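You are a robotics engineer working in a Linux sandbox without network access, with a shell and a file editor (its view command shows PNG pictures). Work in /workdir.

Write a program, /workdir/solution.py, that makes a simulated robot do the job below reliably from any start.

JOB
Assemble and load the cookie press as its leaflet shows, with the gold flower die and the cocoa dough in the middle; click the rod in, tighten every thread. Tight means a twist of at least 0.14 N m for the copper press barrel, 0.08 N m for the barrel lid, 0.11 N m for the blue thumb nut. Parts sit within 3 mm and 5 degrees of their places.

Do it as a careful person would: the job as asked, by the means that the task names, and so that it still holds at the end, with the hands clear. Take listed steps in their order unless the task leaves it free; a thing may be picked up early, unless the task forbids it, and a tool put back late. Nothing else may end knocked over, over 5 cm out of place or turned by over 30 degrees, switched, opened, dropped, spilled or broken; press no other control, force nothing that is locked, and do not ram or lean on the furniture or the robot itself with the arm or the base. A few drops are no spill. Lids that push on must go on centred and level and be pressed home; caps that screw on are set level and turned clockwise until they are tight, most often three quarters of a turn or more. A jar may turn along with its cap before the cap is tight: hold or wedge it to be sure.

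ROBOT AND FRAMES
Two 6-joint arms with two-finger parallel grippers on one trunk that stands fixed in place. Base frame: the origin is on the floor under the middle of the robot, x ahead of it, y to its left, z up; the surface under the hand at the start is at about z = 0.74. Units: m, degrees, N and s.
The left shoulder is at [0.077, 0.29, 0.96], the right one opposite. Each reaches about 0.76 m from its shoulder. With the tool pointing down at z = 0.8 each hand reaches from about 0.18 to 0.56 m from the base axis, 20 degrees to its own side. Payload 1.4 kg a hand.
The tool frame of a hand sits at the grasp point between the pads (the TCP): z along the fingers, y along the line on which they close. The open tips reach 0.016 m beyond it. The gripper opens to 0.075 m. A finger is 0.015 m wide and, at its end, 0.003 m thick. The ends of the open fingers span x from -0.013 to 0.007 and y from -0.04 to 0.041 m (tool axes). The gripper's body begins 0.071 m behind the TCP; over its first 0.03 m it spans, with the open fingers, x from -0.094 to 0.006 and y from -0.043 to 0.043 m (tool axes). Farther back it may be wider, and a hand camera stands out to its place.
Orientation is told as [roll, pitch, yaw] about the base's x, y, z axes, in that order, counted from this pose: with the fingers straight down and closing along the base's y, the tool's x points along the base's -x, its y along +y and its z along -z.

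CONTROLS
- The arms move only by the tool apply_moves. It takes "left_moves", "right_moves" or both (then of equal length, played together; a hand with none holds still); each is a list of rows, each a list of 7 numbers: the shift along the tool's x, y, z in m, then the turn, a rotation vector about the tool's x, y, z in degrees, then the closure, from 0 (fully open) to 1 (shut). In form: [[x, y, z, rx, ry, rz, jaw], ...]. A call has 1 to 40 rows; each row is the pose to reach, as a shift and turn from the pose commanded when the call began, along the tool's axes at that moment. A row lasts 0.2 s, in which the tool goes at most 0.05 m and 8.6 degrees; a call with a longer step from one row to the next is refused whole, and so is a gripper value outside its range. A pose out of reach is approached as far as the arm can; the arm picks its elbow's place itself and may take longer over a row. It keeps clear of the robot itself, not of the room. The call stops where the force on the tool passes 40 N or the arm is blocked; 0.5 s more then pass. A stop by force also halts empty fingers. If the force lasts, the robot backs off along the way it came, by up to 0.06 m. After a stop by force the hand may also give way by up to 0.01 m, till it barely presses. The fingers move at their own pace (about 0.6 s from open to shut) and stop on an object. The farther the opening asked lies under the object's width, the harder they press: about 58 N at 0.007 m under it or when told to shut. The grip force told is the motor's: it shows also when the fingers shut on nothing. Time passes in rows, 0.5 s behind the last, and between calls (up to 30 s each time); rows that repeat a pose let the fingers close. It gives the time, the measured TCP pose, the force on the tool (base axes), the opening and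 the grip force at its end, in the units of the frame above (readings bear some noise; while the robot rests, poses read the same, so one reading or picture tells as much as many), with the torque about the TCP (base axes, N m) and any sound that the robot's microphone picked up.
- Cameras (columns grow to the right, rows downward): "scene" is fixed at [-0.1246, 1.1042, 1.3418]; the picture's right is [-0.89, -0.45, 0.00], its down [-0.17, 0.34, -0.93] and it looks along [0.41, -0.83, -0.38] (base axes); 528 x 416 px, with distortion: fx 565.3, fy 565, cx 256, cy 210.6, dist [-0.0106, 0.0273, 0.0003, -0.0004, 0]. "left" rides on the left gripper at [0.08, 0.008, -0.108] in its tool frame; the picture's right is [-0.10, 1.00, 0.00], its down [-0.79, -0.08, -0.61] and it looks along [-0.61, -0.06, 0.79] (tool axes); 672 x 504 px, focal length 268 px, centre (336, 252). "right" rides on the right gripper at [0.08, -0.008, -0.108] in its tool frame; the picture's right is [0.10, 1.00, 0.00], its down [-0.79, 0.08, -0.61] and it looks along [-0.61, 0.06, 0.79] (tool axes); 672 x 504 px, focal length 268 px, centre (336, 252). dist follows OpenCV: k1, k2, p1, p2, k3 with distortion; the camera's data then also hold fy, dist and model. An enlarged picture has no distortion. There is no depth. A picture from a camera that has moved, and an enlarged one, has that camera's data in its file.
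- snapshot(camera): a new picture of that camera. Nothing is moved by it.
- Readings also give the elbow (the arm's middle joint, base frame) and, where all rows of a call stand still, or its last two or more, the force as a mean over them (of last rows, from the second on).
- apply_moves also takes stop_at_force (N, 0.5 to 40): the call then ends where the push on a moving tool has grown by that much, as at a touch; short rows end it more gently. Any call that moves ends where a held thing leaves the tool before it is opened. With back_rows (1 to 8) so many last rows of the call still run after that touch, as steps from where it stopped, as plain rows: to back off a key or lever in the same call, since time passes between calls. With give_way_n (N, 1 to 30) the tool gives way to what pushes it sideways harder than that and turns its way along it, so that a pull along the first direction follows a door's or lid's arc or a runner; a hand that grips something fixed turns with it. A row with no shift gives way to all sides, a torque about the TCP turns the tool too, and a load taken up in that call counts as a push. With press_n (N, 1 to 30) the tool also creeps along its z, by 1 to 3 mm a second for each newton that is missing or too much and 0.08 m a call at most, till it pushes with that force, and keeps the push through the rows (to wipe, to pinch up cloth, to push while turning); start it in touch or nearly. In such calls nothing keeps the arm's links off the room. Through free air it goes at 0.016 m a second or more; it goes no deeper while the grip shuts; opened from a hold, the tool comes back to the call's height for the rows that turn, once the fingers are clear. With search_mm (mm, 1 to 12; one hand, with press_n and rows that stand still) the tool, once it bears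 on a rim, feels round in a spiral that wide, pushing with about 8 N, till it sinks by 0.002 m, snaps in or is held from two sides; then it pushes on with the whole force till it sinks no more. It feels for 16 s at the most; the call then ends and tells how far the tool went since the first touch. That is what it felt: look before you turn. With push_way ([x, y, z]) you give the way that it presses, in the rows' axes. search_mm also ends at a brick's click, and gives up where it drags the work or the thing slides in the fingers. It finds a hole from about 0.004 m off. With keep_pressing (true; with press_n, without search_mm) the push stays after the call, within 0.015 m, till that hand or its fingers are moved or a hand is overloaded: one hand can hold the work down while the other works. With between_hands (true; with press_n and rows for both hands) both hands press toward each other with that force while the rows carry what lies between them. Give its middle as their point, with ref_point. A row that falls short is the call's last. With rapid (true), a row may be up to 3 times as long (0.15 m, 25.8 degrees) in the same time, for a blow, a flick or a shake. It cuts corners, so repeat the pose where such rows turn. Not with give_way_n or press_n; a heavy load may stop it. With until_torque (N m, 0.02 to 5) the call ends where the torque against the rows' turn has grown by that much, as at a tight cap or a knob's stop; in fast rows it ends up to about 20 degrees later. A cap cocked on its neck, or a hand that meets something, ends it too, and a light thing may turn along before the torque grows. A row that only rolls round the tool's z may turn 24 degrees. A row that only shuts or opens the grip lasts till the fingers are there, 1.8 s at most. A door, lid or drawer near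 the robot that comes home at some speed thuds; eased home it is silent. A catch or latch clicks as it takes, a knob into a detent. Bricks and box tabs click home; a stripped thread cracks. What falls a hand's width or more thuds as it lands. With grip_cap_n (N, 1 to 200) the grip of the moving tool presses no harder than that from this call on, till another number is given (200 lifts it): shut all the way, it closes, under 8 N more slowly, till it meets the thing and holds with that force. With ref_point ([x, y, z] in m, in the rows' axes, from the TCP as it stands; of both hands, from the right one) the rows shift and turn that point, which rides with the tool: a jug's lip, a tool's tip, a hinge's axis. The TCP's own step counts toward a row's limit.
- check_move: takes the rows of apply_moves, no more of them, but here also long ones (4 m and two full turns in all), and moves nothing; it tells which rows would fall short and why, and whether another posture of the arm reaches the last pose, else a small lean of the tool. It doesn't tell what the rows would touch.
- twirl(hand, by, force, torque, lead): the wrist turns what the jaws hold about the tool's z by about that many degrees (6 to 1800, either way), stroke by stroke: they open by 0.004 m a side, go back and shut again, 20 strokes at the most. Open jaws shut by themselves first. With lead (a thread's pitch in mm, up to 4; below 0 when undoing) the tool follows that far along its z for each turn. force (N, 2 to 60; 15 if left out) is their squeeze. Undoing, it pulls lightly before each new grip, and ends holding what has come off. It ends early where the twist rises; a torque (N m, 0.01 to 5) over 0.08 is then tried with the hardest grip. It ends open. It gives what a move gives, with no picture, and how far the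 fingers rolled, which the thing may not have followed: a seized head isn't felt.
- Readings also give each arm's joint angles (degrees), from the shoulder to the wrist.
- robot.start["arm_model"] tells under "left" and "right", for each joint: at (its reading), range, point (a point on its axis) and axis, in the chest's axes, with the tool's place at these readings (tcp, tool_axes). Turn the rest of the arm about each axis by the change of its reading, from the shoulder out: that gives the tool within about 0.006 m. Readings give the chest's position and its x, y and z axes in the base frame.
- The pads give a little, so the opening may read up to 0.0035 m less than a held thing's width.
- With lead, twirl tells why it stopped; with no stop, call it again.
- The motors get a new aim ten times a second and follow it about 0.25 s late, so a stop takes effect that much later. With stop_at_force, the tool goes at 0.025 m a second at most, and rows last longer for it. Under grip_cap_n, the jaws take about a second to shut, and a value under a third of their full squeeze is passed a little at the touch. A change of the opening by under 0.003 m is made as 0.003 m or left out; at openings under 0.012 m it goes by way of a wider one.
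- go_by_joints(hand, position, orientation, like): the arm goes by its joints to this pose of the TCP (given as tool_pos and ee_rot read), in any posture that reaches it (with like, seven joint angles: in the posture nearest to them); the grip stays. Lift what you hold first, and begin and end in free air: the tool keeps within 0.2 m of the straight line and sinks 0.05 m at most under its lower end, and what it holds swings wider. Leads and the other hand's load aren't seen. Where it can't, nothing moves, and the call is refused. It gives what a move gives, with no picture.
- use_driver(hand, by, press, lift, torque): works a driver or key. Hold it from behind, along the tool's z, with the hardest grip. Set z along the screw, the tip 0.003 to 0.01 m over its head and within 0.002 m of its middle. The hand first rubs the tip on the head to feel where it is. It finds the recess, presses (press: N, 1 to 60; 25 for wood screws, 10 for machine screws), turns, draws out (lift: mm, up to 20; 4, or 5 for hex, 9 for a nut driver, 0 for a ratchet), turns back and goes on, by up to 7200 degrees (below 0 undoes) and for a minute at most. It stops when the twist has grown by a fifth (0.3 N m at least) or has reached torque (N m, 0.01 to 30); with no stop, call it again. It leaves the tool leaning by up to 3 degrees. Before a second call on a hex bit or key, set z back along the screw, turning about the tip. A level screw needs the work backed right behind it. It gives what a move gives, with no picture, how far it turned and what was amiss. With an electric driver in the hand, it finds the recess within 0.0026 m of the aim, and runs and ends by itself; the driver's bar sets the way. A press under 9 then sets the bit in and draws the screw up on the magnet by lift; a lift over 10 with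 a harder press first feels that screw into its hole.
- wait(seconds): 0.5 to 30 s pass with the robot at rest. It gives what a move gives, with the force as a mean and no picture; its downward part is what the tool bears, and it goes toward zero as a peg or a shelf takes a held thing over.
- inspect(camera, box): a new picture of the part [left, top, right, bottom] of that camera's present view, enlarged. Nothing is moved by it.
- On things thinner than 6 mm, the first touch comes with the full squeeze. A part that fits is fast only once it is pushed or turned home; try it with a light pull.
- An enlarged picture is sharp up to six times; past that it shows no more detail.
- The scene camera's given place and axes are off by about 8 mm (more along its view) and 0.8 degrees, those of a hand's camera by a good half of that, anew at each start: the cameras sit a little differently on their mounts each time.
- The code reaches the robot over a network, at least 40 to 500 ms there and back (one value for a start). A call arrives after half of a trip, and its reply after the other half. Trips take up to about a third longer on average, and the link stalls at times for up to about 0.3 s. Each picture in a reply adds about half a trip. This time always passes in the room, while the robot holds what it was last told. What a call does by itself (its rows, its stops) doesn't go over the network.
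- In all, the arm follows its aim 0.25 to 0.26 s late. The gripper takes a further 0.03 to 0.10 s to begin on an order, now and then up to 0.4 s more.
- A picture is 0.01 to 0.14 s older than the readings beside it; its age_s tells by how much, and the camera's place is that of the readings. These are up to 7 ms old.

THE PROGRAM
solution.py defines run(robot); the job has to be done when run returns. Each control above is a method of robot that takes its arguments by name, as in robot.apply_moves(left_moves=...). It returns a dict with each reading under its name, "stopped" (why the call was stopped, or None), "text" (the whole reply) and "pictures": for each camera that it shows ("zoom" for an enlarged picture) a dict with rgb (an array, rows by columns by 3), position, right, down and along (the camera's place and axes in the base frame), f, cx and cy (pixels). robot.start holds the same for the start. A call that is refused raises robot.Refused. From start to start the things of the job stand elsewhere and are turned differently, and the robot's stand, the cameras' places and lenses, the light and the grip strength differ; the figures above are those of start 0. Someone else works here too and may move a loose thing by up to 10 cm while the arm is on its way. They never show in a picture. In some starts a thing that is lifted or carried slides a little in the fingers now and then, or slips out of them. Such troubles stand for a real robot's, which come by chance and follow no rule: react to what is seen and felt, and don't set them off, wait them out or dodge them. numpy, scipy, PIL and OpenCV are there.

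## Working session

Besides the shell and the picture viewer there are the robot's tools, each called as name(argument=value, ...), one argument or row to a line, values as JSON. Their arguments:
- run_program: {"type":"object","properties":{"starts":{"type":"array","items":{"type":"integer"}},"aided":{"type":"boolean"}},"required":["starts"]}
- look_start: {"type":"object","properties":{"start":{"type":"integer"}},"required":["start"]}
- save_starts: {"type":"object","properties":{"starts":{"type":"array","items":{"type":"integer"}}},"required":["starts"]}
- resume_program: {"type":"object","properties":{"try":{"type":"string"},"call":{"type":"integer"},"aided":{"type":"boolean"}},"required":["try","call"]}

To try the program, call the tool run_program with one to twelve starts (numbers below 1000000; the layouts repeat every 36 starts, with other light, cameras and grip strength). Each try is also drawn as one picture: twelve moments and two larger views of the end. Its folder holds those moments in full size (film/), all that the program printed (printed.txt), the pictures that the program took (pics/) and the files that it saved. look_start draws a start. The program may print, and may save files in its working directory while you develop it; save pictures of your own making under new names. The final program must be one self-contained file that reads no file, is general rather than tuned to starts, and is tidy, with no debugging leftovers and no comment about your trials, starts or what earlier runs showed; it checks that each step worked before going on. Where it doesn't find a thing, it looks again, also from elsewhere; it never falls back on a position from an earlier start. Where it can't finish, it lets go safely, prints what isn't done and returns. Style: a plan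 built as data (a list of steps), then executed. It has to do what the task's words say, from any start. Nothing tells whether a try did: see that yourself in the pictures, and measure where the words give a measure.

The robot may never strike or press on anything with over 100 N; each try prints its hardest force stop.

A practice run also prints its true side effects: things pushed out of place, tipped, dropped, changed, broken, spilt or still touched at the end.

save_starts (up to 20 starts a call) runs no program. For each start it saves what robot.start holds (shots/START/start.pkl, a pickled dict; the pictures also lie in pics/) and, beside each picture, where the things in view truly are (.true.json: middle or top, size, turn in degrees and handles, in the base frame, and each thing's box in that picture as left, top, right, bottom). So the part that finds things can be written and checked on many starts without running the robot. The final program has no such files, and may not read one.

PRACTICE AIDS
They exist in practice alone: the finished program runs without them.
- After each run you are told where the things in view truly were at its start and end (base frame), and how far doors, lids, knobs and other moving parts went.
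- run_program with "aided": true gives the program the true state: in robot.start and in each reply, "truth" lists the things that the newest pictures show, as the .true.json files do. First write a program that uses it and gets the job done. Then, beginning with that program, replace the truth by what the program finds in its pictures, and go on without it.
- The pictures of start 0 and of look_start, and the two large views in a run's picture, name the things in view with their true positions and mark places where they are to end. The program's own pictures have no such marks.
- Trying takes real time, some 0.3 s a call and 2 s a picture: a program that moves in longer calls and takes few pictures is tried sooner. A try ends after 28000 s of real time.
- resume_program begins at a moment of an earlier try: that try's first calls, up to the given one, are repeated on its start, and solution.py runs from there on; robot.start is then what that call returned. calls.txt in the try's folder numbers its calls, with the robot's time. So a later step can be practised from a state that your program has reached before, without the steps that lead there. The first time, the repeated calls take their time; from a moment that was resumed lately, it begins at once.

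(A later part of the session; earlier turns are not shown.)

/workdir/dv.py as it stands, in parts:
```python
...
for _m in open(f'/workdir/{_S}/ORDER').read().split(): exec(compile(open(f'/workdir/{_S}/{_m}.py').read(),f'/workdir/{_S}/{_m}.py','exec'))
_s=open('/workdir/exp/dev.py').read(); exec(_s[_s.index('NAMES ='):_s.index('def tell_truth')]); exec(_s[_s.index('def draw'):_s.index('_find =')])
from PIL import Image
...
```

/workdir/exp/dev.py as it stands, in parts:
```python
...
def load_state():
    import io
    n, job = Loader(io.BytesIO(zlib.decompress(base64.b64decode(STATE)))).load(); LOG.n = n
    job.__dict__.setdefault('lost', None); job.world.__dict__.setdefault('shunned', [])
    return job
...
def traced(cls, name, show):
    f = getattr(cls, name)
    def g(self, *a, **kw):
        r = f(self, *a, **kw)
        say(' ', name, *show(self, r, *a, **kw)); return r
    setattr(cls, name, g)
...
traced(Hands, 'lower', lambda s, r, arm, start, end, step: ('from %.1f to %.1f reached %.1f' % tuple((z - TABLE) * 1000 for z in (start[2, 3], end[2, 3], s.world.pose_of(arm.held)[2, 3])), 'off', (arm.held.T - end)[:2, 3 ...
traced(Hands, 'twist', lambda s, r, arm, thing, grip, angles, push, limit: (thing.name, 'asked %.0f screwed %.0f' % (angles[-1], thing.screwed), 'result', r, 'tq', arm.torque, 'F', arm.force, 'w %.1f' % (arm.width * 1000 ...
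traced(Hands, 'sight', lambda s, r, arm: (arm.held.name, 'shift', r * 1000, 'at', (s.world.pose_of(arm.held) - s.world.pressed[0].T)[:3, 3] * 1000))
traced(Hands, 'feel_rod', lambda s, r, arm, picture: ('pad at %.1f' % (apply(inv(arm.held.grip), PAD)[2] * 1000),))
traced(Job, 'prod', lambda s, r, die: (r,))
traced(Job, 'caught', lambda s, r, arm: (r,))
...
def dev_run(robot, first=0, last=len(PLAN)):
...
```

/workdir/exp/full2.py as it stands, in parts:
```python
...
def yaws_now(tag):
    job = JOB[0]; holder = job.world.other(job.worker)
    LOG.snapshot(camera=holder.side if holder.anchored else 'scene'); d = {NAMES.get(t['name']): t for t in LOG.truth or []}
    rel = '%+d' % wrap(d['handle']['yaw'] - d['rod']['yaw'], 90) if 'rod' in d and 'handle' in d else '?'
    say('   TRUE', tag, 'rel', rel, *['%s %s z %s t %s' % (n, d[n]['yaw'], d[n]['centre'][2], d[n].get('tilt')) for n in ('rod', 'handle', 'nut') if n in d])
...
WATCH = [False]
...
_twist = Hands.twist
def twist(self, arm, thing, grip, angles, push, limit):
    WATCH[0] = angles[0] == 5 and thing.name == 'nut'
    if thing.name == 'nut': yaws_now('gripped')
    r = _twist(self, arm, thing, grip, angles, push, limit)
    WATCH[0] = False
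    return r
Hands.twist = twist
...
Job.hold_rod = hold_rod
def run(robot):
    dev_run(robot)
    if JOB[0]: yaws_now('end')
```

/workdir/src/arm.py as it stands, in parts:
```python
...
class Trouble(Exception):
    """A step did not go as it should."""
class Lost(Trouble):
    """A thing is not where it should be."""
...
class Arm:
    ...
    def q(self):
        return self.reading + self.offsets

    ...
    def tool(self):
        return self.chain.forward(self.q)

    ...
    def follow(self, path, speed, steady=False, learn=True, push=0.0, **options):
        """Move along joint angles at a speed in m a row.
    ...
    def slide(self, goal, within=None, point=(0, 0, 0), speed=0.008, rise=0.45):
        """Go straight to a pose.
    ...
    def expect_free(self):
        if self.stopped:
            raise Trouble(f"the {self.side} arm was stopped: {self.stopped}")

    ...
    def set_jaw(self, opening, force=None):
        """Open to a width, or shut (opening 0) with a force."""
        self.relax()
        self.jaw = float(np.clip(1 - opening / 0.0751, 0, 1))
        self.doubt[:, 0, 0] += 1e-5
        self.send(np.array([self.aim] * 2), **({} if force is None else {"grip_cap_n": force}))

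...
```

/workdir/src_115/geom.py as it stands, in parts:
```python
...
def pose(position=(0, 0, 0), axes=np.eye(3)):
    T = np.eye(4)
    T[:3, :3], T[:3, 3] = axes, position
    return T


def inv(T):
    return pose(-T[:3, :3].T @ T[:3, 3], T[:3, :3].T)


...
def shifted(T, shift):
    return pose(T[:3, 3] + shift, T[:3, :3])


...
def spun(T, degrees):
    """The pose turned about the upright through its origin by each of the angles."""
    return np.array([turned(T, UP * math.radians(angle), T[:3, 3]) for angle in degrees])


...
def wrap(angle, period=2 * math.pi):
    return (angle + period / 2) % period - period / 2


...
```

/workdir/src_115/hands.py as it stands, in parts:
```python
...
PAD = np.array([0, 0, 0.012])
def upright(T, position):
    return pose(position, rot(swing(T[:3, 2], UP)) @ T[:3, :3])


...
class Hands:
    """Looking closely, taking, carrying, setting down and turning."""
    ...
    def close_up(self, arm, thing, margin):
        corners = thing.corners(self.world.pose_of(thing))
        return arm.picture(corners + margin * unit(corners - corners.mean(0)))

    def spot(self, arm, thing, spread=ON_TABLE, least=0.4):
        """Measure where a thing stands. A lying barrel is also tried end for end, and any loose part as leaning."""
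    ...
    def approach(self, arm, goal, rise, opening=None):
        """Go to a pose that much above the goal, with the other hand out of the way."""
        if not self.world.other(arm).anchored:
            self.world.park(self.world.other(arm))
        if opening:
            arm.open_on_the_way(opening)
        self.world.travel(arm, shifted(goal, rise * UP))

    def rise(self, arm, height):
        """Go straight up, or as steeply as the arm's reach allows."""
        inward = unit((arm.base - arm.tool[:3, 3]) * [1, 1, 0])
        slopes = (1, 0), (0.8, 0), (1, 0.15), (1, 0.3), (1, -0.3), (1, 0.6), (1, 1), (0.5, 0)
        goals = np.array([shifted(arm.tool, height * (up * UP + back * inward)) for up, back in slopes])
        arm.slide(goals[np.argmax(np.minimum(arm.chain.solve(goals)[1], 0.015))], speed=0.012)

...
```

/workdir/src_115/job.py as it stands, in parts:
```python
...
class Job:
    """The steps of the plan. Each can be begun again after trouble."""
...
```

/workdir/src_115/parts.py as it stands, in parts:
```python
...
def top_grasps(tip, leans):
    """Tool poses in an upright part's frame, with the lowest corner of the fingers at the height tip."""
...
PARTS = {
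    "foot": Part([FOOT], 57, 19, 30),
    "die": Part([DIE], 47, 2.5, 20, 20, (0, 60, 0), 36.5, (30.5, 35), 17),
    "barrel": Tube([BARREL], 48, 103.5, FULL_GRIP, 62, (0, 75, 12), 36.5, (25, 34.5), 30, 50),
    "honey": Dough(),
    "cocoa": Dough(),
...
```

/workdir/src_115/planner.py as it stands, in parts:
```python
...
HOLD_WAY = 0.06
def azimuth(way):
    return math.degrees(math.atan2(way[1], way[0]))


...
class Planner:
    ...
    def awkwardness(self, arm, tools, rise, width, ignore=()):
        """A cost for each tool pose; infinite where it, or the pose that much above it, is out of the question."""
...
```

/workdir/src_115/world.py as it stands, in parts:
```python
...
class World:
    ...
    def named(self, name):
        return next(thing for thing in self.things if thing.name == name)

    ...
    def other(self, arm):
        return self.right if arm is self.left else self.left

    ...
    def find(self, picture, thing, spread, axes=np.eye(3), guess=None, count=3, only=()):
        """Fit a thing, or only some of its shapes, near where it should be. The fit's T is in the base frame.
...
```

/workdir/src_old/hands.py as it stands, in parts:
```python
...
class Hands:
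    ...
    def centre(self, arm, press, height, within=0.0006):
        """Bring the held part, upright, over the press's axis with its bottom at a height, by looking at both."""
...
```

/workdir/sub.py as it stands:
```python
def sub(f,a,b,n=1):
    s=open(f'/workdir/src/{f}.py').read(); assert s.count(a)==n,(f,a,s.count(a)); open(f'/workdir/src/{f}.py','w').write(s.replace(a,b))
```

```bash
cd /workdir && cp -r src src_119 && cat > e30.py <<'E'
from sub import sub
sub('hands', '''SLIPPED = np.array([0.008, 0.002, 0.008, 0.03, 0.15, 0.03])
''', '''SLIPPED = np.array([0.008, 0.002, 0.008, 0.03, 0.15, 0.03])
SWUNG = np.array([0.0015, 0.0015, 0.002, 0.01, 0.01, 0.1])
''')
sub('hands', '''    def turn_to(self, arm, thing, yaw):
''', '''    def lead(self, arm, handle, yaw):
        """Measure by how many degrees the handle on the press has come round clockwise past a yaw."""
        picture = self.close_up(arm, handle, 0.01)
        fits = [self.world.find(picture, handle, SWUNG, guess=T, count=1) for T in spun(handle.T, range(-18, 19, 6))]
        fit = max(filter(None, fits), key=lambda fit: fit.support, default=None)
        if fit is None or fit.support < 0.35:
            raise Lost(handle, "on the rod")
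        handle.T = upright(fit.T, handle.T[:3, 3])
        return wrap(yaw - azimuth(handle.T[:3, 0]), 180)

    def push_round(self, arm, handle, yaw):
        """Push the handle, whose end lies between the fingers, to a yaw with the wrist's last joint alone."""
        for _ in range(12):
            miss = self.lead(arm, handle, yaw)
            if abs(miss) < 1:
                return
            arm.follow([arm.q + np.radians([0, 0, 0, 0, 0, arm.sign * np.clip(miss, -12, 12)])], 0.02, steady=True)
            arm.expect_free()
        raise Trouble("the handle does not turn")

    def turn_to(self, arm, thing, yaw):
''')
sub('hands', '''    def twist(self, arm, thing, grip, angles, push, limit):
        """Turn a part clockwise to each of the angles, pushing the harder the more it resists.

''', '''    def twist(self, arm, thing, grip, angles, push, limit, watch=None):
        """Turn a part clockwise to each of the angles, pushing the harder the more it resists; watch gets each twist.

''')
sub('hands', '''            ended = twist > limit or''', '''            if watch:
                watch(twist)
            ended = twist > limit or''')
sub('job', '''# How far ahead and aside''', '''# The handle's play on the square, to either side (degrees), and the twist from which the nut clamps it.
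PLAY, CLAMPED = 6.5, 0.15
# How far ahead and aside''')
sub('job', '''self.levels = None, None, None, None, {}
''', '''self.levels = None, None, None, None, {}
        self.holds, self.square = 0, None
''')
sub('job', '''    def hold_rod(self):
        """Take hold of the rod under the handle with the other hand, so that it cannot turn with the nut.

        Should the rod slip as the nut gets tight, the handle comes round against the fingers and stops it."""
        world, hands, holder = self.world, self.hands, self.world.other(self.worker)
        (cost,), (tool,) = self.planner.hold(self.worker, self.foot.T[:3, 3], [azimuth(world.named("handle").T[:3, 0])])
        if not np.isfinite(cost):
            raise Trouble("the other hand cannot reach the rod")
''', '''    def centre(self, handle, yaw):
        """Turn the handle to a yaw and leave it in the middle of its play: the rod follows only at the play's ends."""
        hands, arm, opening = self.hands, self.worker, PARTS["handle"].opening
        turn, grasp = wrap(yaw - azimuth(handle.T[:3, 0]), 180), pose([-0.042, 0, 0]) @ top_grasps(0, [0])[0]
        tools = spun(handle.T, (0, 180))[:, None] @ spun(np.eye(4), (0, turn - 14, turn + 11)) @ grasp
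        costs = self.planner.awkwardness(arm, tools, 0.045, opening, self.world.pressed).sum(1)
        if not np.isfinite(costs.min()):
            raise Trouble("the hand cannot get over the handle")
        grasp = inv(handle.T) @ tools[costs.argmin(), 0]
        hands.approach(arm, handle.T @ grasp, 0.045, opening)
        hands.spot(arm, self.foot, least=0.3)
        hands.lead(arm, handle, yaw)
        arm.slide(handle.T @ grasp, within=0.0015, point=PAD)
        arm.set_jaw(PARTS["handle"].width + 0.004)
        for past in (-PLAY - 2, PLAY, 0):
            hands.push_round(arm, handle, yaw + past)
        arm.set_jaw(opening + 0.01)
        hands.rise(arm, 0.045)

    def watch(self, twist):
        """Until the nut clamps it, the handle must not come round against the fingers, which would set it askew."""
        if twist > CLAMPED:
            self.square = None
        if self.square is not None and self.hands.lead(self.worker, self.world.named("handle"), self.square) > 11:
            raise Trouble("the rod slips in the fingers")

    def hold_rod(self):
        """Take hold of the rod under the handle with the other hand, so that it cannot turn with the nut.

        Should the rod slip as the nut gets tight, the handle comes round against the fingers and stops it."""
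        world, hands, holder = self.world, self.hands, self.world.other(self.worker)
        handle = world.named("handle")
        (cost,), (tool,) = self.planner.hold(self.worker, self.foot.T[:3, 3], [azimuth(handle.T[:3, 0])])
        if not np.isfinite(cost):
            raise Trouble("the other hand cannot reach the rod")
        self.holds += 1
        self.square = azimuth(tool[:3, 1]) if self.holds < 5 else None
        hold = shifted(tool, -self.foot.T[:3, 3])
        if self.square is not None:
            self.centre(handle, self.square)
''')
sub('job', '''        hold = shifted(tool, -self.foot.T[:3, 3])
        hands.approach(holder, tool @ pose([0, 0, -HOLD_WAY]), 0, PARTS["rod"].opening)
''', '''        hands.approach(holder, tool @ pose([0, 0, -HOLD_WAY]), 0, PARTS["rod"].opening)
''')
sub('job', '''                twist = hands.twist(arm, thing, grip, np.arange(5, stroke + 1, 5), 1.3 * thread.push, thread.twist)
''', '''                angles = np.arange(5, stroke + 1, 5)
                twist = hands.twist(arm, thing, grip, angles, 1.3 * thread.push, thread.twist, self.watch)
''')
E
python3 e30.py && awk 'length>120' src/*.py; grep -n "def spun" -A6 src/geom.py; grep -n "def wrap" -A4 src/geom.py; grep -n "def locate" -A60 src/edges.py | head -110; cat dry.py | head -60
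```

```text
68:def spun(T, degrees):
69-    """The pose turned about the upright through its origin by each of the angles."""
70-    return np.array([turned(T, UP * math.radians(angle), T[:3, 3]) for angle in degrees])
71-
72-
73-def swing(a, b):
74-    """Rotation vector that takes direction a to direction b."""
90:def wrap(angle, period=2 * math.pi):
91-    return (angle + period / 2) % period - period / 2
92-
93-
94-def heading(degrees):
253:def locate(picture, body, guess, frame, spread, covers=(), count=3):
254-    """Fit a rigid body, a list of (shape, pose), to the picture's edges.
255-
256-    guess is its likely pose; spread gives how far it may be off along and about the axes of frame."""
257-    spread = np.asarray(spread, float)
258-
259-    def placed(x):
260-        T = frame @ pose(x[:3], rot(x[3:])) @ inv(frame) @ guess
261-        return T, [(shape, T @ at) for shape, at in body]
262-
263-    fits, solids = [], placed(np.zeros(6))[1]
264-    expected = visible_edges(picture, solids, covers)
265-    for shift, step in likely_shifts(picture, solids, expected, frame, spread[:3], count):
266-        x = np.r_[shift, np.zeros(3)]
267-        reaches = [int(r) for r in np.rint(np.geomspace(max(2 * step, 2 + picture.zoom), 2, 7))] + [2, 2]
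268-        for k, reach in enumerate(reaches):
269-            T, solids = placed(x)
270-            poses = [at for _, at in solids]
271-            if k in (0, 4):
272-                owner, points, tangents = visible_edges(picture, solids, covers)
273-            if len(owner) < 12:
274-                break
275-            pixels, normals = edge_pixels(picture, poses, owner, points, tangents)
276-            offset, sure = nearest_edges(picture, pixels, normals, reach)
277-            weight = sure / (1 + (offset / (0.3 * reach)) ** 2)
278-            seen = np.einsum("nij,nj->ni", np.array(poses)[owner, :3, :3], points) + np.array(poses)[owner, :3, 3]
279-            pull = np.c_[normals, -np.sum(normals * seen[:, :2], 1) / seen[:, 2]] * picture.f / seen[:, 2:]
280-            J = np.hstack([pull @ frame[:3, :3], np.cross(seen - apply(frame, x[:3]), pull) @ frame[:3, :3]])
281-            noise = (0.2 * reach) ** 2 + (6e-5 * picture.f / seen[:, 2].mean()) ** 2
282-            weight = weight / noise * min(0.5, 60 / len(weight))
283-            H = J.T @ (weight[:, None] * J) + np.diag(spread ** -2)
284-            x = x + np.linalg.solve(H, J.T @ (weight * offset) - x / spread ** 2)
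285-        else:
286-            near = math.hypot(0.85, 1.8e-4 * picture.f / seen[:, 2].mean())
287-            support = np.sum(sure * np.exp(-0.5 * (offset / near) ** 2)) / max(len(owner), 0.4 * len(expected[0]))
288-            length = 3.0 * len(owner) * seen[:, 2].mean() / picture.f
289-            fits.append(Fit(placed(x)[0], support, length, np.sum((x / spread) ** 2)))
290-    return best_of(fits)
from dv import *
from t24 import truth
import traceback
class Dry:
    class Refused(Exception): pass
    def __init__(s):
        s.start=Fake('runs/059_start1').start; s.n=0; s.t=0; s.q={}; s.cart={}; s.aim={}; s.w={'left':.075,'right':.075}; s.f={'left':0,'right':0}; s.low=(1,); s.step=None
    def bind(s,job):
        s.job=job
        for a in job.world.arms: s.q[a.side]=s.aim[a.side]=a.reading.copy()
    def reply(s,text='',tq=0):
        r={'stopped':None,'text':text}; s.n+=1; s.t+=0.7
        for a in s.job.world.arms:
            T=a.told.forward(s.q[a.side])
            for k,v in dict(tool_pos=T[:3,3],ee_rot=rpy(T[:3,:3]),width=s.w[a.side],grasp_force=s.f[a.side],ft_force=[0,0,0],torque=[0,0,tq]).items(): r[a.side+'_'+k]=v
        return r
    def wait(s,seconds): return s.reply(tq=s.tq)
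    def apply_moves(s,left_moves=None,right_moves=None,**kw):
        side='left' if left_moves else 'right'; rows=np.array(left_moves or right_moves); a=getattr(s.job.world,side); T=s.cart.setdefault(side,a.told.forward(s.aim[side])); s.t+=0.2*len(rows); s.cart[side]=T@pose(rows[-1,:3],rot(np.radians(rows[-1,3:6])))
        for r in rows:
            s.aim[side],room=a.told.solve(T@pose(r[:3],rot(np.radians(r[3:6]))))
            if room<-0.04 and s.low!=s.step: s.low=s.step; print('   out of range',s.step,'%.2f'%room,np.degrees(s.aim[side]).round(),[f.name for f in traceback.extract_stack()][1:-2])
            s.q[side]=np.clip(s.q[side],s.aim[side]-FRICTION,s.aim[side]+FRICTION)
        if 'grip_cap_n' in kw: s.q[side]=s.aim[side].copy()
        w=0.0751*(1-rows[-1,6]); want=getattr(s,'want',0)
        s.w[side],s.f[side]=(max(w,want-0.001),3) if w<want and (w==0 or want>0.035 and w>want-.004) else (w,0)
        if w==0 and a.anchored: s.w[side]=0.009
        s.tq=0.3 if s.step and s.step[0]=='screw' and s.job.world.named(s.step[1]).screwed>360*THREADS[s.step[1]].turns-65 else 0
        return s.reply('heard: snap' if s.step and s.step[0]=='click' and kw.get('rapid') else '',s.tq)
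def layout(W,s):
    cal=pickle.load(open(f'cal/{s if 1<=s<=12 else 4}.pkl','rb')); W.table=cal['table']
    if 1<=s<=12: W.things=[Thing(n,T) for n,T in cal['things'] if n!='clutter']+[Thing('clutter',pose(TABLE*UP),[Block(c*1000)]) for c in cal['clutter']]
    else:
        W.things=true_things(truth(s)); names=[t.name for t in W.things]
        if 'rod holder' not in names: W.things.append(Thing('rod holder',shifted(W.named('rod').T,-0.008*UP)))
        if 'rod' not in names: W.things.append(Thing('rod',shifted(W.named('rod holder').T,0.008*UP)))
        x=min(min(t.corners()[:,0].min() for t in W.things)-0.02,np.mean([t.middle()[0] for t in W.things])-0.195)
        W.table=spatial.ConvexHull([(x,-.27),(x,.6),(.85,.6),(.85,-.27)]).equations
Hands.close_up=lambda s,*a: None; Arm.gauge=lambda s,o: (s.set_jaw(o,200),s.width)[1]
def _spot(s,arm,thing,*a,**k): s.world.robot.t+=0.3
Hands.upside_down=lambda s,arm: False; Hands.spot=_spot; Hands.feel=lambda s,arm: None; Hands.sight=lambda s,arm: np.zeros(3); Job.read_square=lambda *a: None
Job.level=lambda s,arm,thing: -thing.screwed/360*THREADS[thing.name].pitch
_shut=Hands.shut
def shut(s,arm,thing,force): s.world.robot.want=PARTS[thing.name].width; return _shut(s,arm,thing,force)
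Hands.shut=shut
_take=Hands.take
def take(s,thing,move):
    OUT.append('%s:%s%.0f/%.0f'%(thing.name[:3],move.arm.side[0].upper(),tilt(move.start@move.grasp@pose(axes=FINGERS_DOWN)),move.cost)); return _take(s,thing,move)
Hands.take=take
_sw=Planner.sweep
def sweep(s,*a):
    r=_sw(s,*a)
    if s.world.robot.step[0]=='screw' and traceback.extract_stack()[-2].name=='screw': OUT.append('<%d>'%(5*len(r)))
    return r
Planner.sweep=sweep
for s in map(int,sys.argv[1:] if __name__=='__main__' else []):
    r=Dry(); job=Job(r); r.bind(job); layout(job.world,s); OUT=[]; t0=time.time()
    try:
        for r.step in PLAN[1:]:
            job.part=None; getattr(job,r.step[0])(r.step[1])
```

```bash
cd /workdir && python3 - <<'E'
import re
def rep(f,a,b):
    s=open(f).read(); assert a in s,(f,a); open(f,'w').write(s.replace(a,b))
rep('exp/dev.py',"lambda s, r, arm, thing, grip, angles, push, limit: (","lambda s, r, arm, thing, grip, angles, push, limit, watch=None: (")
rep('exp/dev.py',"job.__dict__.setdefault('lost', None);","job.__dict__.setdefault('lost', None); job.__dict__.setdefault('holds', 0); job.__dict__.setdefault('square', None);")
rep('exp/dev.py',"traced(Job, 'prod',","traced(Hands, 'lead', lambda s, r, arm, handle, yaw: ('%.1f' % r, 'yaw %.1f' % azimuth(handle.T[:3, 0]), 'j6 %.1f' % math.degrees(arm.q[5]), 'F', arm.force, 'tq %.2f' % arm.torque[2]))\ntraced(Job, 'prod',")
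rep('exp/full2.py',"def twist(self, arm, thing, grip, angles, push, limit):","def twist(self, arm, thing, grip, angles, push, limit, watch=None):")
rep('exp/full2.py',"r = _twist(self, arm, thing, grip, angles, push, limit)\n    WATCH[0] = False\n    return r","try: return _twist(self, arm, thing, grip, angles, push, limit, watch)\n    finally: WATCH[0] = False")
rep('exp/full2.py',"if thing.name == 'nut': yaws_now('gripped')","if thing.name == 'nut' and (angles[0] == 5 or thing.screwed < 10): yaws_now('gripped')")
rep('exp/full2.py',"def run(robot):","""_round = Hands.push_round
def push_round(self, *a):
    _round(self, *a); yaws_now('pushed')
Hands.push_round = push_round
_centre = Job.centre
def centre(self, *a):
    _centre(self, *a); yaws_now('centred')
Job.centre = centre
def run(robot):""")
rep('dry.py',"Job.read_square=lambda *a: None","Job.read_square=lambda *a: None\ndef _lead(s,arm,h,yaw):\n    if traceback.extract_stack()[-2].name=='push_round': h.T=spun(h.T,[wrap(yaw-azimuth(h.T[:3,0]),180)])[0]\n    return 0\nHands.lead=_lead")
s=open('exp/full2.py').read()
open('exp/r140.py','w').write(s.replace("    dev_run(robot)\n","    dev_run(robot, first=16)\n"))
E
(python3 dry.py $(seq 0 17) > d1.txt 2>&1 & python3 dry.py $(seq 18 35) > d2.txt 2>&1; wait); cut -c1-60,150-260 d1.txt d2.txt | head -50; for r in 150 154; do grep "state 16" runs/119_start$r/trace.txt; done
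```

```text
0 12s 866 1233 foo:L0/2 l@0.37,0.24 die:L0/3 bar:L38/14 <235> 
1 13s 940 1374 foo:L45/13 l@0.36,0.17 die:L0/3 bar:L35/22 ba3 <245> han:L10/4 nut:L10/3 <135> 
2 14s 925 1345 foo:L0/2 l@0.37,0.23 die:L0/3 bar:L9/19 bar:Lan:R40/12 han:L10/3 nut:L10/3 <135> 
3 14s 909 1304 lid:L0/6 foo:L0/2 l@0.37,0.24 die:L0/3 bar:L3an:L10/3 nut:L10/3 <135> 
4 15s 881 1274 foo:L0/2 l@0.37,0.29 die:L0/3 bar:L48/13 <235ut:L10/3 <150> 
5 16s 912 1333 foo:R20/7 foo:L0/2 l@0.31,0.35 die:L0/3 bar:Lan:L0/3 nut:R10/9 nut:L0/3 <150> 
6 15s 912 1306 foo:L0/2 l@0.31,0.17 die:L0/3 bar:L39/13 <235t:L10/3 <120> 
7 14s 897 1294 foo:L10/3 l@0.31,0.19 die:L0/3 bar:L38/13 <23ut:L10/3 <135> 
8 12s 906 1345 lid:L0/6 foo:L0/2 l@0.36,0.34 die:L0/3 bar:L1L20/5 nut:R0/8 nut:L10/3 <155> 
9 17s 931 1367 foo:L0/2 l@0.34,0.18 die:L0/3 bar:L21/20 bar::R20/9 han:L10/3 nut:L0/3 <135> 
10 13s 927 1350 pis:L0/5 foo:L27/6 l@0.35,0.18 die:L0/3 bar:n:R20/9 han:L10/3 nut:L10/3 <135> 
11 13s 898 1279 foo:L0/2 l@0.32,0.16 die:L0/3 bar:L48/13 <23ut:L10/3 <130> 
12 12s 883 1269 foo:L0/2 l@0.36,0.24 die:L0/3 bar:L50/15 <23ut:L10/3 <150> 
13 12s 880 1256 foo:L0/2 l@0.34,0.34 die:L0/3 bar:L48/13 <23:L10/3 <145> 
14 13s 906 1341 foo:L0/2 l@0.34,0.16 die:L0/3 bar:R38/15 <23:L10/3 <130> 
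15 12s 899 1297 foo:L20/4 l@0.34,0.17 die:L0/3 bar:L48/13 <2nut:L10/3 <130> 
16 10s 885 1245 foo:L0/2 l@0.35,0.18 die:L0/3 bar:L38/14 <23> 
17 11s 897 1303 foo:L10/4 l@0.31,0.35 die:L0/3 bar:L2/19 baran:L0/3 nut:L10/3 <150> 
18 14s 941 1398 nut:L0/7 foo:L27/6 l@0.40,0.23 die:L0/5 bar: <245> han:L45/13 han:L10/3 nut:L10/3 <145> 
19 12s 916 1341 foo:L0/3 l@0.36,0.34 die:L0/3 bar:L48/13 <23R20/9 han:L10/3 nut:L20/5 <165> 
20 12s 897 1290 foo:L0/2 l@0.36,0.23 die:L0/3 bar:L38/13 <23t:L10/6 <135> 
21 13s 914 1324 foo:L27/7 r@0.34,-0.22 die:L10/8 die:R0/3 bahan:R10/3 nut:L0/8 nut:R10/3 <145> 
22 13s 910 1318 foo:L0/2 l@0.37,0.24 die:L0/3 bar:L2/18 bar::L10/3 nut:L10/3 <135> 
23 12s 911 1330 foo:L0/2 l@0.36,0.31 die:L0/3 bar:L2/18 bar:40/11 han:L10/3 nut:L10/3 <150> 
24 12s 902 1303 foo:L0/2 l@0.35,0.34 die:L0/3 bar:L9/17 bar:L34/10 han:L10/3 nut:L10/3 <155> 
25 12s 874 1255 foo:L0/3 l@0.35,0.31 die:L0/3 bar:L48/14 <23nut:L10/3 <155> 
26 13s 896 1309 foo:L0/2 l@0.40,0.28 die:L0/3 bar:L35/22 bar10 han:L10/3 nut:L10/3 <145> 
27 13s 900 1296 pis:L0/5 foo:L0/2 l@0.36,0.26 die:L0/3 bar:LL10/3 nut:L10/3 <145> 
28 10s 865 1217 foo:L10/4 l@0.32,0.24 die:L0/3 bar:L38/13 <25> 
29 12s 891 1285 lid:L0/6 foo:L0/2 l@0.36,0.25 die:L0/3 bar:L:R0/8 nut:L10/3 <160> 
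30 14s 884 1273 foo:L0/2 l@0.37,0.28 die:L0/3 bar:L48/14 <23L10/3 <145> 
31 13s 902 1311 lid:L0/6 foo:L0/2 l@0.36,0.30 die:L0/3 bar:Ln:R34/10 han:L10/4 nut:L10/3 <160> 
32 11s 878 1247 nut:L0/7 foo:L0/2 l@0.36,0.30 die:L0/3 bar:L:L10/3 <150> 
33 14s 910 1325 foo:L0/2 l@0.37,0.22 die:L0/3 bar:L2/18 bar:L10/3 nut:L10/3 <135> 
34 14s 934 1380 pis:L0/5 foo:L10/3 l@0.38,0.24 die:L0/3 bar:3 <245> han:R10/9 han:L10/3 nut:L10/3 <145> 
35 13s 887 1269 foo:L20/5 l@0.40,0.18 die:L0/3 bar:L11/20 ba nut:L10/3 <140> 
[734] == state 16 t 1094 real 1399 s
[752] == state 16 t 1197 real 1458 s
```

```bash
cd /workdir && grep -c . d1.txt d2.txt; grep -i "fail\|trouble\|range\|error" d1.txt d2.txt; python3 mk.py exp/r140.py runs/119_start150/state_16.pkl; cat mk.py | head -30; sed -n 730,738p runs/119_start150/calls.txt
```

```text
d1.txt:18
d2.txt:18
import sys,base64,zlib
# mk.py exp/file.py [state.pkl]
src=''.join(open(f'/workdir/src/{m}.py').read() for m in open('/workdir/src/ORDER').read().split())
if len(sys.argv)>1:
    src+=open('/workdir/exp/dev.py').read()
    src+='STATE = %r\n'%(base64.b64encode(zlib.compress(open(sys.argv[2],'rb').read())) if len(sys.argv)>2 else None)
    src+=open(sys.argv[1]).read()
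compile(src,'solution.py','exec')
open('/workdir/solution.py','w').write(src)
730 1090.7 s apply_moves
731 1092.1 s apply_moves
732 1093.6 s apply_moves
733 1093.9 s inspect
734 1094.5 s inspect
735 1094.8 s snapshot
736 1099.3 s apply_moves
737 1107.9 s apply_moves
738 1108.1 s inspect
```

resume_program(
  try="119_start150",
  call=734,
  aided=true,
)

```text
start 150: the program ran to its end; ended at 1451 s after 293 calls; force stops 0; side effects: none; picture: runs/120_start150/film.png
truly, at the start (base frame, m): cookie press foot middle [0.444, 0.049, 0.756], turned 152.0 degrees; flower die middle [0.452, 0.28, 0.763], turned -88.0 degrees; honey dough round middle [0.447, -0.124, 0.759], turned -101.0 degrees; cocoa dough round middle [0.393, -0.078, 0.759], turned -101.0 degrees; honey dough round middle [0.38, -0.148, 0.759], turned -101.0 degrees; press piston middle [0.466, 0.384, 0.753], turned -42.0 degrees; press handle middle [0.635, -0.171, 0.746], turned -93.0 degrees; copper press barrel middle [0.609, 0.049, 0.765], turned -64.0 degrees; piston rod middle [0.573, -0.053, 0.795], turned -88.0 degrees; barrel lid middle [0.552, 0.177, 0.751], turned -43.0 degrees; blue thumb nut middle [0.407, 0.2, 0.748], turned -99.0 degrees; dough plate middle [0.407, -0.117, 0.746], turned -101.0 degrees; star die middle [0.372, 0.277, 0.763], turned -88.0 degrees; die holder middle [0.452, 0.28, 0.75], turned -88.0 degrees; ribbon die middle [0.532, 0.284, 0.763], turned -88.0 degrees; rod holder middle [0.573, -0.053, 0.756], turned -88.0 degrees
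truly, at the end (base frame, m): cookie press foot middle [0.331, 0.167, 0.756], turned 146.0 degrees; flower die middle [0.33, 0.167, 0.76], turned -130.0 degrees; honey dough round middle [0.331, 0.168, 0.833], turned -94.0 degrees; cocoa dough round middle [0.331, 0.166, 0.804], turned -93.0 degrees; honey dough round middle [0.33, 0.167, 0.775], turned -79.0 degrees; press piston middle [0.331, 0.168, 0.861], turned -123.0 degrees; press handle middle [0.331, 0.168, 0.937], turned -2.0 degrees; copper press barrel middle [0.331, 0.167, 0.82], turned 138.0 degrees; barrel lid middle [0.331, 0.167, 0.876], turned -59.0 degrees; blue thumb nut middle [0.331, 0.168, 0.952], turned -129.0 degrees; star die middle [0.372, 0.277, 0.763], turned -88.0 degrees; die holder middle [0.452, 0.28, 0.75], turned -88.0 degrees; sugar bee middle [0.545, 0.46, 0.764], turned 0.0 degrees; sugar flower middle [0.545, 0.505, 0.762], turned 0.0 degrees; ribbon die middle [0.532, 0.284, 0.763], turned -88.0 degrees; sugar bee middle [0.545, 0.55, 0.764], turned 0.0 degrees
[1026] done t 1450 real 940
```

```bash
cd /workdir && grep -v "find \|twist nut asked 1" runs/120_start150/trace.txt | cut -c1-150; grep "find handle" runs/120_start150/trace.txt | head -3; ls runs/120_start150/fit_7[3-9]*
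```

```text
[734] == step 16 screw nut
[735]    TRUE before hold rel +0 rod -62.0 z 0.906 t 0 handle 28.0 z 0.938 t 0 nut -103.0 z 0.958 t 0
[738]   lead -18.9 yaw 28.9 j6 54.9 F [-0.6  0.7 -0.5] tq -0.01
[743]   lead -27.0 yaw 28.5 j6 56.0 F [-0.09  0.09  0.03] tq -0.03
[745]   lead -18.3 yaw 19.8 j6 44.1 F [-1.3 -0.4 -0.7] tq 0.07
[747]   lead -6.0 yaw 7.5 j6 32.3 F [-0.4 -0.4 -0.7] tq 0.01
[749]   lead 0.2 yaw 1.3 j6 26.3 F [ 1.6 -1.4  0.4] tq 0.04
[750]    TRUE pushed rel -7 rod -82.0 z 0.906 t 0 handle 1.0 z 0.938 t 0 nut -123.0 z 0.958 t 0
[751]   lead 15.4 yaw 1.1 j6 26.3 F [ 1.6 -1.4  0.4] tq 0.04
[753]   lead 8.5 yaw 8.0 j6 38.3 F [ 0.3 -1.   0.2] tq -0.03
[755]   lead 0.7 yaw 15.8 j6 46.6 F [ 1.1 -0.1  0.6] tq -0.02
[756]    TRUE pushed rel +7 rod -81.0 z 0.906 t 0 handle 16.0 z 0.938 t 0 nut -122.0 z 0.958 t 0
[757]   lead -6.9 yaw 16.9 j6 46.6 F [ 1.1 -0.1  0.6] tq -0.02
[759]   lead -6.1 yaw 16.1 j6 39.8 F [ 2.  -1.5  0. ] tq 0.02
[761]   lead -0.1 yaw 10.1 j6 33.7 F [ 0.9 -1.3  0.7] tq 0.04
[762]    TRUE pushed rel +1 rod -81.0 z 0.906 t 0 handle 10.0 z 0.938 t 0 nut -122.0 z 0.958 t 0
[766]    TRUE centred rel +1 rod -81.0 z 0.906 t 0 handle 10.0 z 0.938 t 0 nut -122.0 z 0.958 t 0
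[780]   level nut 212.0 tilt 2.5
[782]    TRUE held rel +1 rod -81.0 z 0.906 t 0 handle 10.0 z 0.938 t 0 nut -122.0 z 0.958 t 0
[788]    TRUE gripped rel +1 rod -81.0 z 0.906 t 0 handle 10.0 z 0.938 t 0 nut -122.0 z 0.958 t 0
[789]   twist nut asked 85 screwed 84 result None tq [0.01 0.01 0.03] F [-2.5  1.1  0.9] w 24.8
[797]   twist nut asked 85 screwed 169 result None tq [ 0.04 -0.03  0.06] F [-2.8  0.  -0.7] w 25.2
[804]   twist nut asked 85 screwed 253 result None tq [-0.09 -0.05  0.04] F [-4.   2.7 -0.1] w 24.8
[811]   twist nut asked 85 screwed 338 result None tq [0.04 0.07 0.04] F [-2.1  0.7  0. ] w 24.5
[818]   twist nut asked 85 screwed 422 result None tq [-0.02  0.07  0.03] F [-1.3  1.4  0.1] w 24.5
[826]   twist nut asked 85 screwed 507 result None tq [-0.3  -0.05  0.04] F [-3.5  2.4  0.4] w 24.8
[834]   twist nut asked 85 screwed 592 result None tq [0.03 0.06 0.05] F [-1.1  1.3  0.9] w 25.2
[842]   twist nut asked 85 screwed 676 result None tq [ 0.05 -0.12  0.04] F [-4.1  1.3 -0.3] w 24.8
[850]   twist nut asked 85 screwed 761 result None tq [0.02 0.14 0.03] F [-2.4  0.5  0.3] w 24.5
[859]   twist nut asked 85 screwed 845 result None tq [-0.09 -0.03  0.03] F [-3.3  2.   0.1] w 24.5
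[867]   twist nut asked 85 screwed 930 result None tq [ 0.14 -0.02  0.04] F [-2.7  1.7 -0.3] w 24.8
[874]   twist nut asked 85 screwed 1014 result None tq [0.18 0.05 0.06] F [-1.8  1.4  0.7] w 24.8
[881]   twist nut asked 85 screwed 1098 result None tq [0.   0.08 0.08] F [-1.7  2.8  0. ] w 25.2
[888]   twist nut asked 85 screwed 1183 result None tq [-0.01 -0.05  0.02] F [-3.3  2.2  0. ] w 24.8
[897]   twist nut asked 85 screwed 1268 result None tq [0.03 0.06 0.04] F [-1.6  0.8 -0.3] w 24.5
[904]   twist nut asked 85 screwed 1352 result None tq [-0.13 -0.03  0.06] F [-3.2  2.5  0.3] w 24.5
[911]   twist nut asked 85 screwed 1437 result None tq [ 0.12 -0.01  0.07] F [-3.7  0.8  0.4] w 24.8
[919]   twist nut asked 85 screwed 1521 result None tq [-0.1   0.01  0.03] F [-2.6  1.7 -0.1] w 25.2
[928]   twist nut asked 85 screwed 1606 result None tq [0.11 0.1  0.04] F [-1.5 -0.1 -0.3] w 24.8
[936]   twist nut asked 85 screwed 1691 result None tq [ 0.01 -0.04  0.07] F [-0.2  1.4 -0.6] w 24.5
[945]   twist nut asked 85 screwed 1775 result None tq [-0.11 -0.14  0.05] F [-3.3  2.6 -0.2] w 24.5
[953]   twist nut asked 85 screwed 1860 result None tq [0.03 0.04 0.06] F [-2.   1.7 -0.4] w 24.5
[960]   twist nut asked 85 screwed 1944 result None tq [-0.11 -0.04  0.05] F [-3.8  2.6  0.5] w 25.2
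[967]   twist nut asked 85 screwed 2029 result None tq [0.19 0.05 0.09] F [-0.6  0.2 -0.2] w 25.2
[974]   twist nut asked 85 screwed 2114 result None tq [0.14 0.09 0.05] F [-3.2  0.4  0.1] w 24.8
[982]    TRUE gripped rel +1 rod -82.0 z 0.907 t 1 handle 9.0 z 0.938 t 1 nut -75.0 z 0.952 t 1
[984]    TRUE tq 0.05 rel +1 rod -82.0 z 0.906 t 1 handle 9.0 z 0.938 t 1 nut -80.0 z 0.952 t 1
[985]   lead 1.4 yaw 8.6 j6 100.2 F [-3.6  1.4  0.9] tq 0.05
[987]    TRUE tq 0.05 rel +1 rod -82.0 z 0.906 t 1 handle 9.0 z 0.938 t 1 nut -85.0 z 0.952 t 1
[988]   lead 1.4 yaw 8.6 j6 95.5 F [-4.   1.3 -0.2] tq 0.05
[990]    TRUE tq 0.06 rel +1 rod -82.0 z 0.906 t 1 handle 9.0 z 0.938 t 1 nut -90.0 z 0.952 t 1
[991]   lead 1.2 yaw 8.8 j6 90.3 F [-2.7 -0.2  0.1] tq 0.06
[993]    TRUE tq 0.05 rel +1 rod -82.0 z 0.907 t 1 handle 9.0 z 0.938 t 1 nut -95.0 z 0.952 t 1
[994]   lead 1.3 yaw 8.7 j6 85.4 F [-2.8  1.3 -0.9] tq 0.05
[996]    TRUE tq 0.06 rel +0 rod -82.0 z 0.906 t 1 handle 8.0 z 0.938 t 1 nut -100.0 z 0.952 t 1
[997]   lead 1.3 yaw 8.7 j6 80.3 F [-2.3  0.8  0.6] tq 0.06
[999]    TRUE tq 0.10 rel +0 rod -82.0 z 0.906 t 1 handle 8.0 z 0.938 t 1 nut -104.0 z 0.952 t 1
[1000]   lead 1.4 yaw 8.6 j6 76.2 F [-1.9  2.1  0.2] tq 0.10
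[1002]    TRUE tq 0.20 rel +0 rod -82.0 z 0.906 t 1 handle 8.0 z 0.938 t 1 nut -109.0 z 0.952 t 1
[1004]    TRUE tq 0.13 rel +0 rod -87.0 z 0.906 t 1 handle 3.0 z 0.938 t 1 nut -114.0 z 0.952 t 1
[1006]    TRUE tq 0.24 rel +0 rod -90.0 z 0.906 t 1 handle 0.0 z 0.938 t 1 nut -118.0 z 0.952 t 1
[1008]    TRUE tq 0.25 rel +0 rod -94.0 z 0.906 t 1 handle -4.0 z 0.938 t 1 nut -123.0 z 0.952 t 1
[1010]    TRUE tq 0.22 rel +0 rod -96.0 z 0.906 t 1 handle -6.0 z 0.938 t 1 nut -128.0 z 0.952 t 1
[1012]    TRUE tq 0.31 rel +0 rod -96.0 z 0.906 t 1 handle -6.0 z 0.938 t 1 nut -133.0 z 0.952 t 1
[1015]    TRUE tq -0.01 rel +0 rod -96.0 z 0.906 t 1 handle -6.0 z 0.938 t 1 nut -133.0 z 0.952 t 1
[1015]   twist nut asked 70 screwed 2172 result 0.275 tq [ 0.02  0.04 -0.01] F [ 1.3 -0.2  1.5] w 24.5
[1018]    TRUE tight rel +0 rod -96.0 z 0.906 t 1 handle -6.0 z 0.938 t 1 nut -133.0 z 0.952 t 1
[1024]   level nut 205.5 tilt 3.0
[1024] == state 17 t 1437 real 933 s
[1024] == step 17 leave press
[1026] == state 18 t 1450 real 940 s
[1026] !! done t 1450 real 940
[1027]    TRUE end rel +0 rod -92.0 z 0.906 t 0 handle -2.0 z 0.937 t 0 nut -129.0 z 0.952 t 0
[738]   find handle sup 0.18 seen 199 shift [-0.9   1.4   0.36] turn [-0.2  -0.31  0.09]
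[738]   find handle sup 0.16 seen 193 shift [ 1.27 -0.27 -0.35] turn [-0.    0.09  0.52]
[738]   find handle sup 0.37 seen 159 shift [ 1.52 -2.65  1.38] turn [-0.32  0.4   0.47]
runs/120_start150/fit_737.jpg
runs/120_start150/fit_738.jpg
runs/120_start150/fit_743.jpg
runs/120_start150/fit_745.jpg
runs/120_start150/fit_747.jpg
runs/120_start150/fit_749.jpg
runs/120_start150/fit_751.jpg
runs/120_start150/fit_753.jpg
runs/120_start150/fit_755.jpg
runs/120_start150/fit_757.jpg
runs/120_start150/fit_759.jpg
runs/120_start150/fit_761.jpg
runs/120_start150/fit_769.jpg
runs/120_start150/fit_771.jpg
runs/120_start150/fit_778.jpg
runs/120_start150/fit_779.jpg
runs/120_start150/fit_780.jpg
runs/120_start150/fit_784.jpg
runs/120_start150/fit_793.jpg
```

```bash
cd /workdir && python3 - <<'E'
s=open('exp/r140.py').read()
s=s.replace("def run(robot):","""_shut = Hands.shut
def shut(self, arm, thing, force):
    return _shut(self, arm, thing, 14 if thing.name == 'rod' and JOB[0].holds == 1 else force)
Hands.shut = shut
def run(robot):""")
open('exp/r141.py','w').write(s)
E
python3 mk.py exp/r141.py runs/119_start154/state_16.pkl
```

```text
(no output)
```

resume_program(
  try="119_start154",
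  call=752,
  aided=true,
)

```text
start 154: the program ran to its end; ended at 1649 s after 311 calls; force stops 0; side effects: none; picture: runs/121_start154/film.png
truly, at the start (base frame, m): cookie press foot middle [0.572, 0.155, 0.756], turned 82.0 degrees; flower die middle [0.491, 0.308, 0.763], turned -88.0 degrees; honey dough round middle [0.431, -0.045, 0.759], turned -95.0 degrees; cocoa dough round middle [0.373, -0.004, 0.759], turned -95.0 degrees; honey dough round middle [0.367, -0.075, 0.759], turned -95.0 degrees; press piston middle [0.322, 0.168, 0.753], turned -61.0 degrees; press handle middle [0.54, -0.103, 0.746], turned 147.0 degrees; copper press barrel middle [0.291, 0.332, 0.765], turned -100.0 degrees; piston rod middle [0.565, -0.013, 0.795], turned -95.0 degrees; barrel lid middle [0.411, 0.15, 0.751], turned -38.0 degrees; blue thumb nut middle [0.268, 0.029, 0.748], turned -115.0 degrees; dough plate middle [0.39, -0.041, 0.746], turned -95.0 degrees; star die middle [0.411, 0.305, 0.763], turned -88.0 degrees; die holder middle [0.491, 0.308, 0.75], turned -88.0 degrees; rod holder middle [0.565, -0.013, 0.756], turned -95.0 degrees; ribbon die middle [0.571, 0.311, 0.763], turned -88.0 degrees
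truly, at the end (base frame, m): cookie press foot middle [0.325, 0.195, 0.756], turned 66.0 degrees; flower die middle [0.325, 0.194, 0.76], turned -148.0 degrees; honey dough round middle [0.326, 0.194, 0.833], turned -69.0 degrees; cocoa dough round middle [0.326, 0.194, 0.804], turned -68.0 degrees; honey dough round middle [0.325, 0.194, 0.775], turned -60.0 degrees; press piston middle [0.325, 0.194, 0.861], turned -43.0 degrees; press handle middle [0.326, 0.194, 0.937], turned 122.0 degrees; copper press barrel middle [0.325, 0.195, 0.82], turned 62.0 degrees; piston rod middle [0.325, 0.194, 0.906], turned -58.0 degrees; barrel lid middle [0.325, 0.195, 0.876], turned -69.0 degrees; blue thumb nut middle [0.325, 0.194, 0.952], turned -83.0 degrees; star die middle [0.411, 0.305, 0.763], turned -88.0 degrees; die holder middle [0.491, 0.308, 0.75], turned -88.0 degrees; sugar bee middle [0.545, 0.56, 0.764], turned 0.0 degrees; ribbon die middle [0.571, 0.311, 0.763], turned -88.0 degrees; sugar flower middle [0.545, 0.605, 0.762], turned 0.0 degrees
[940] screw nut: the rod slips in the fingers
[1062] done t 1649 real 1044
```

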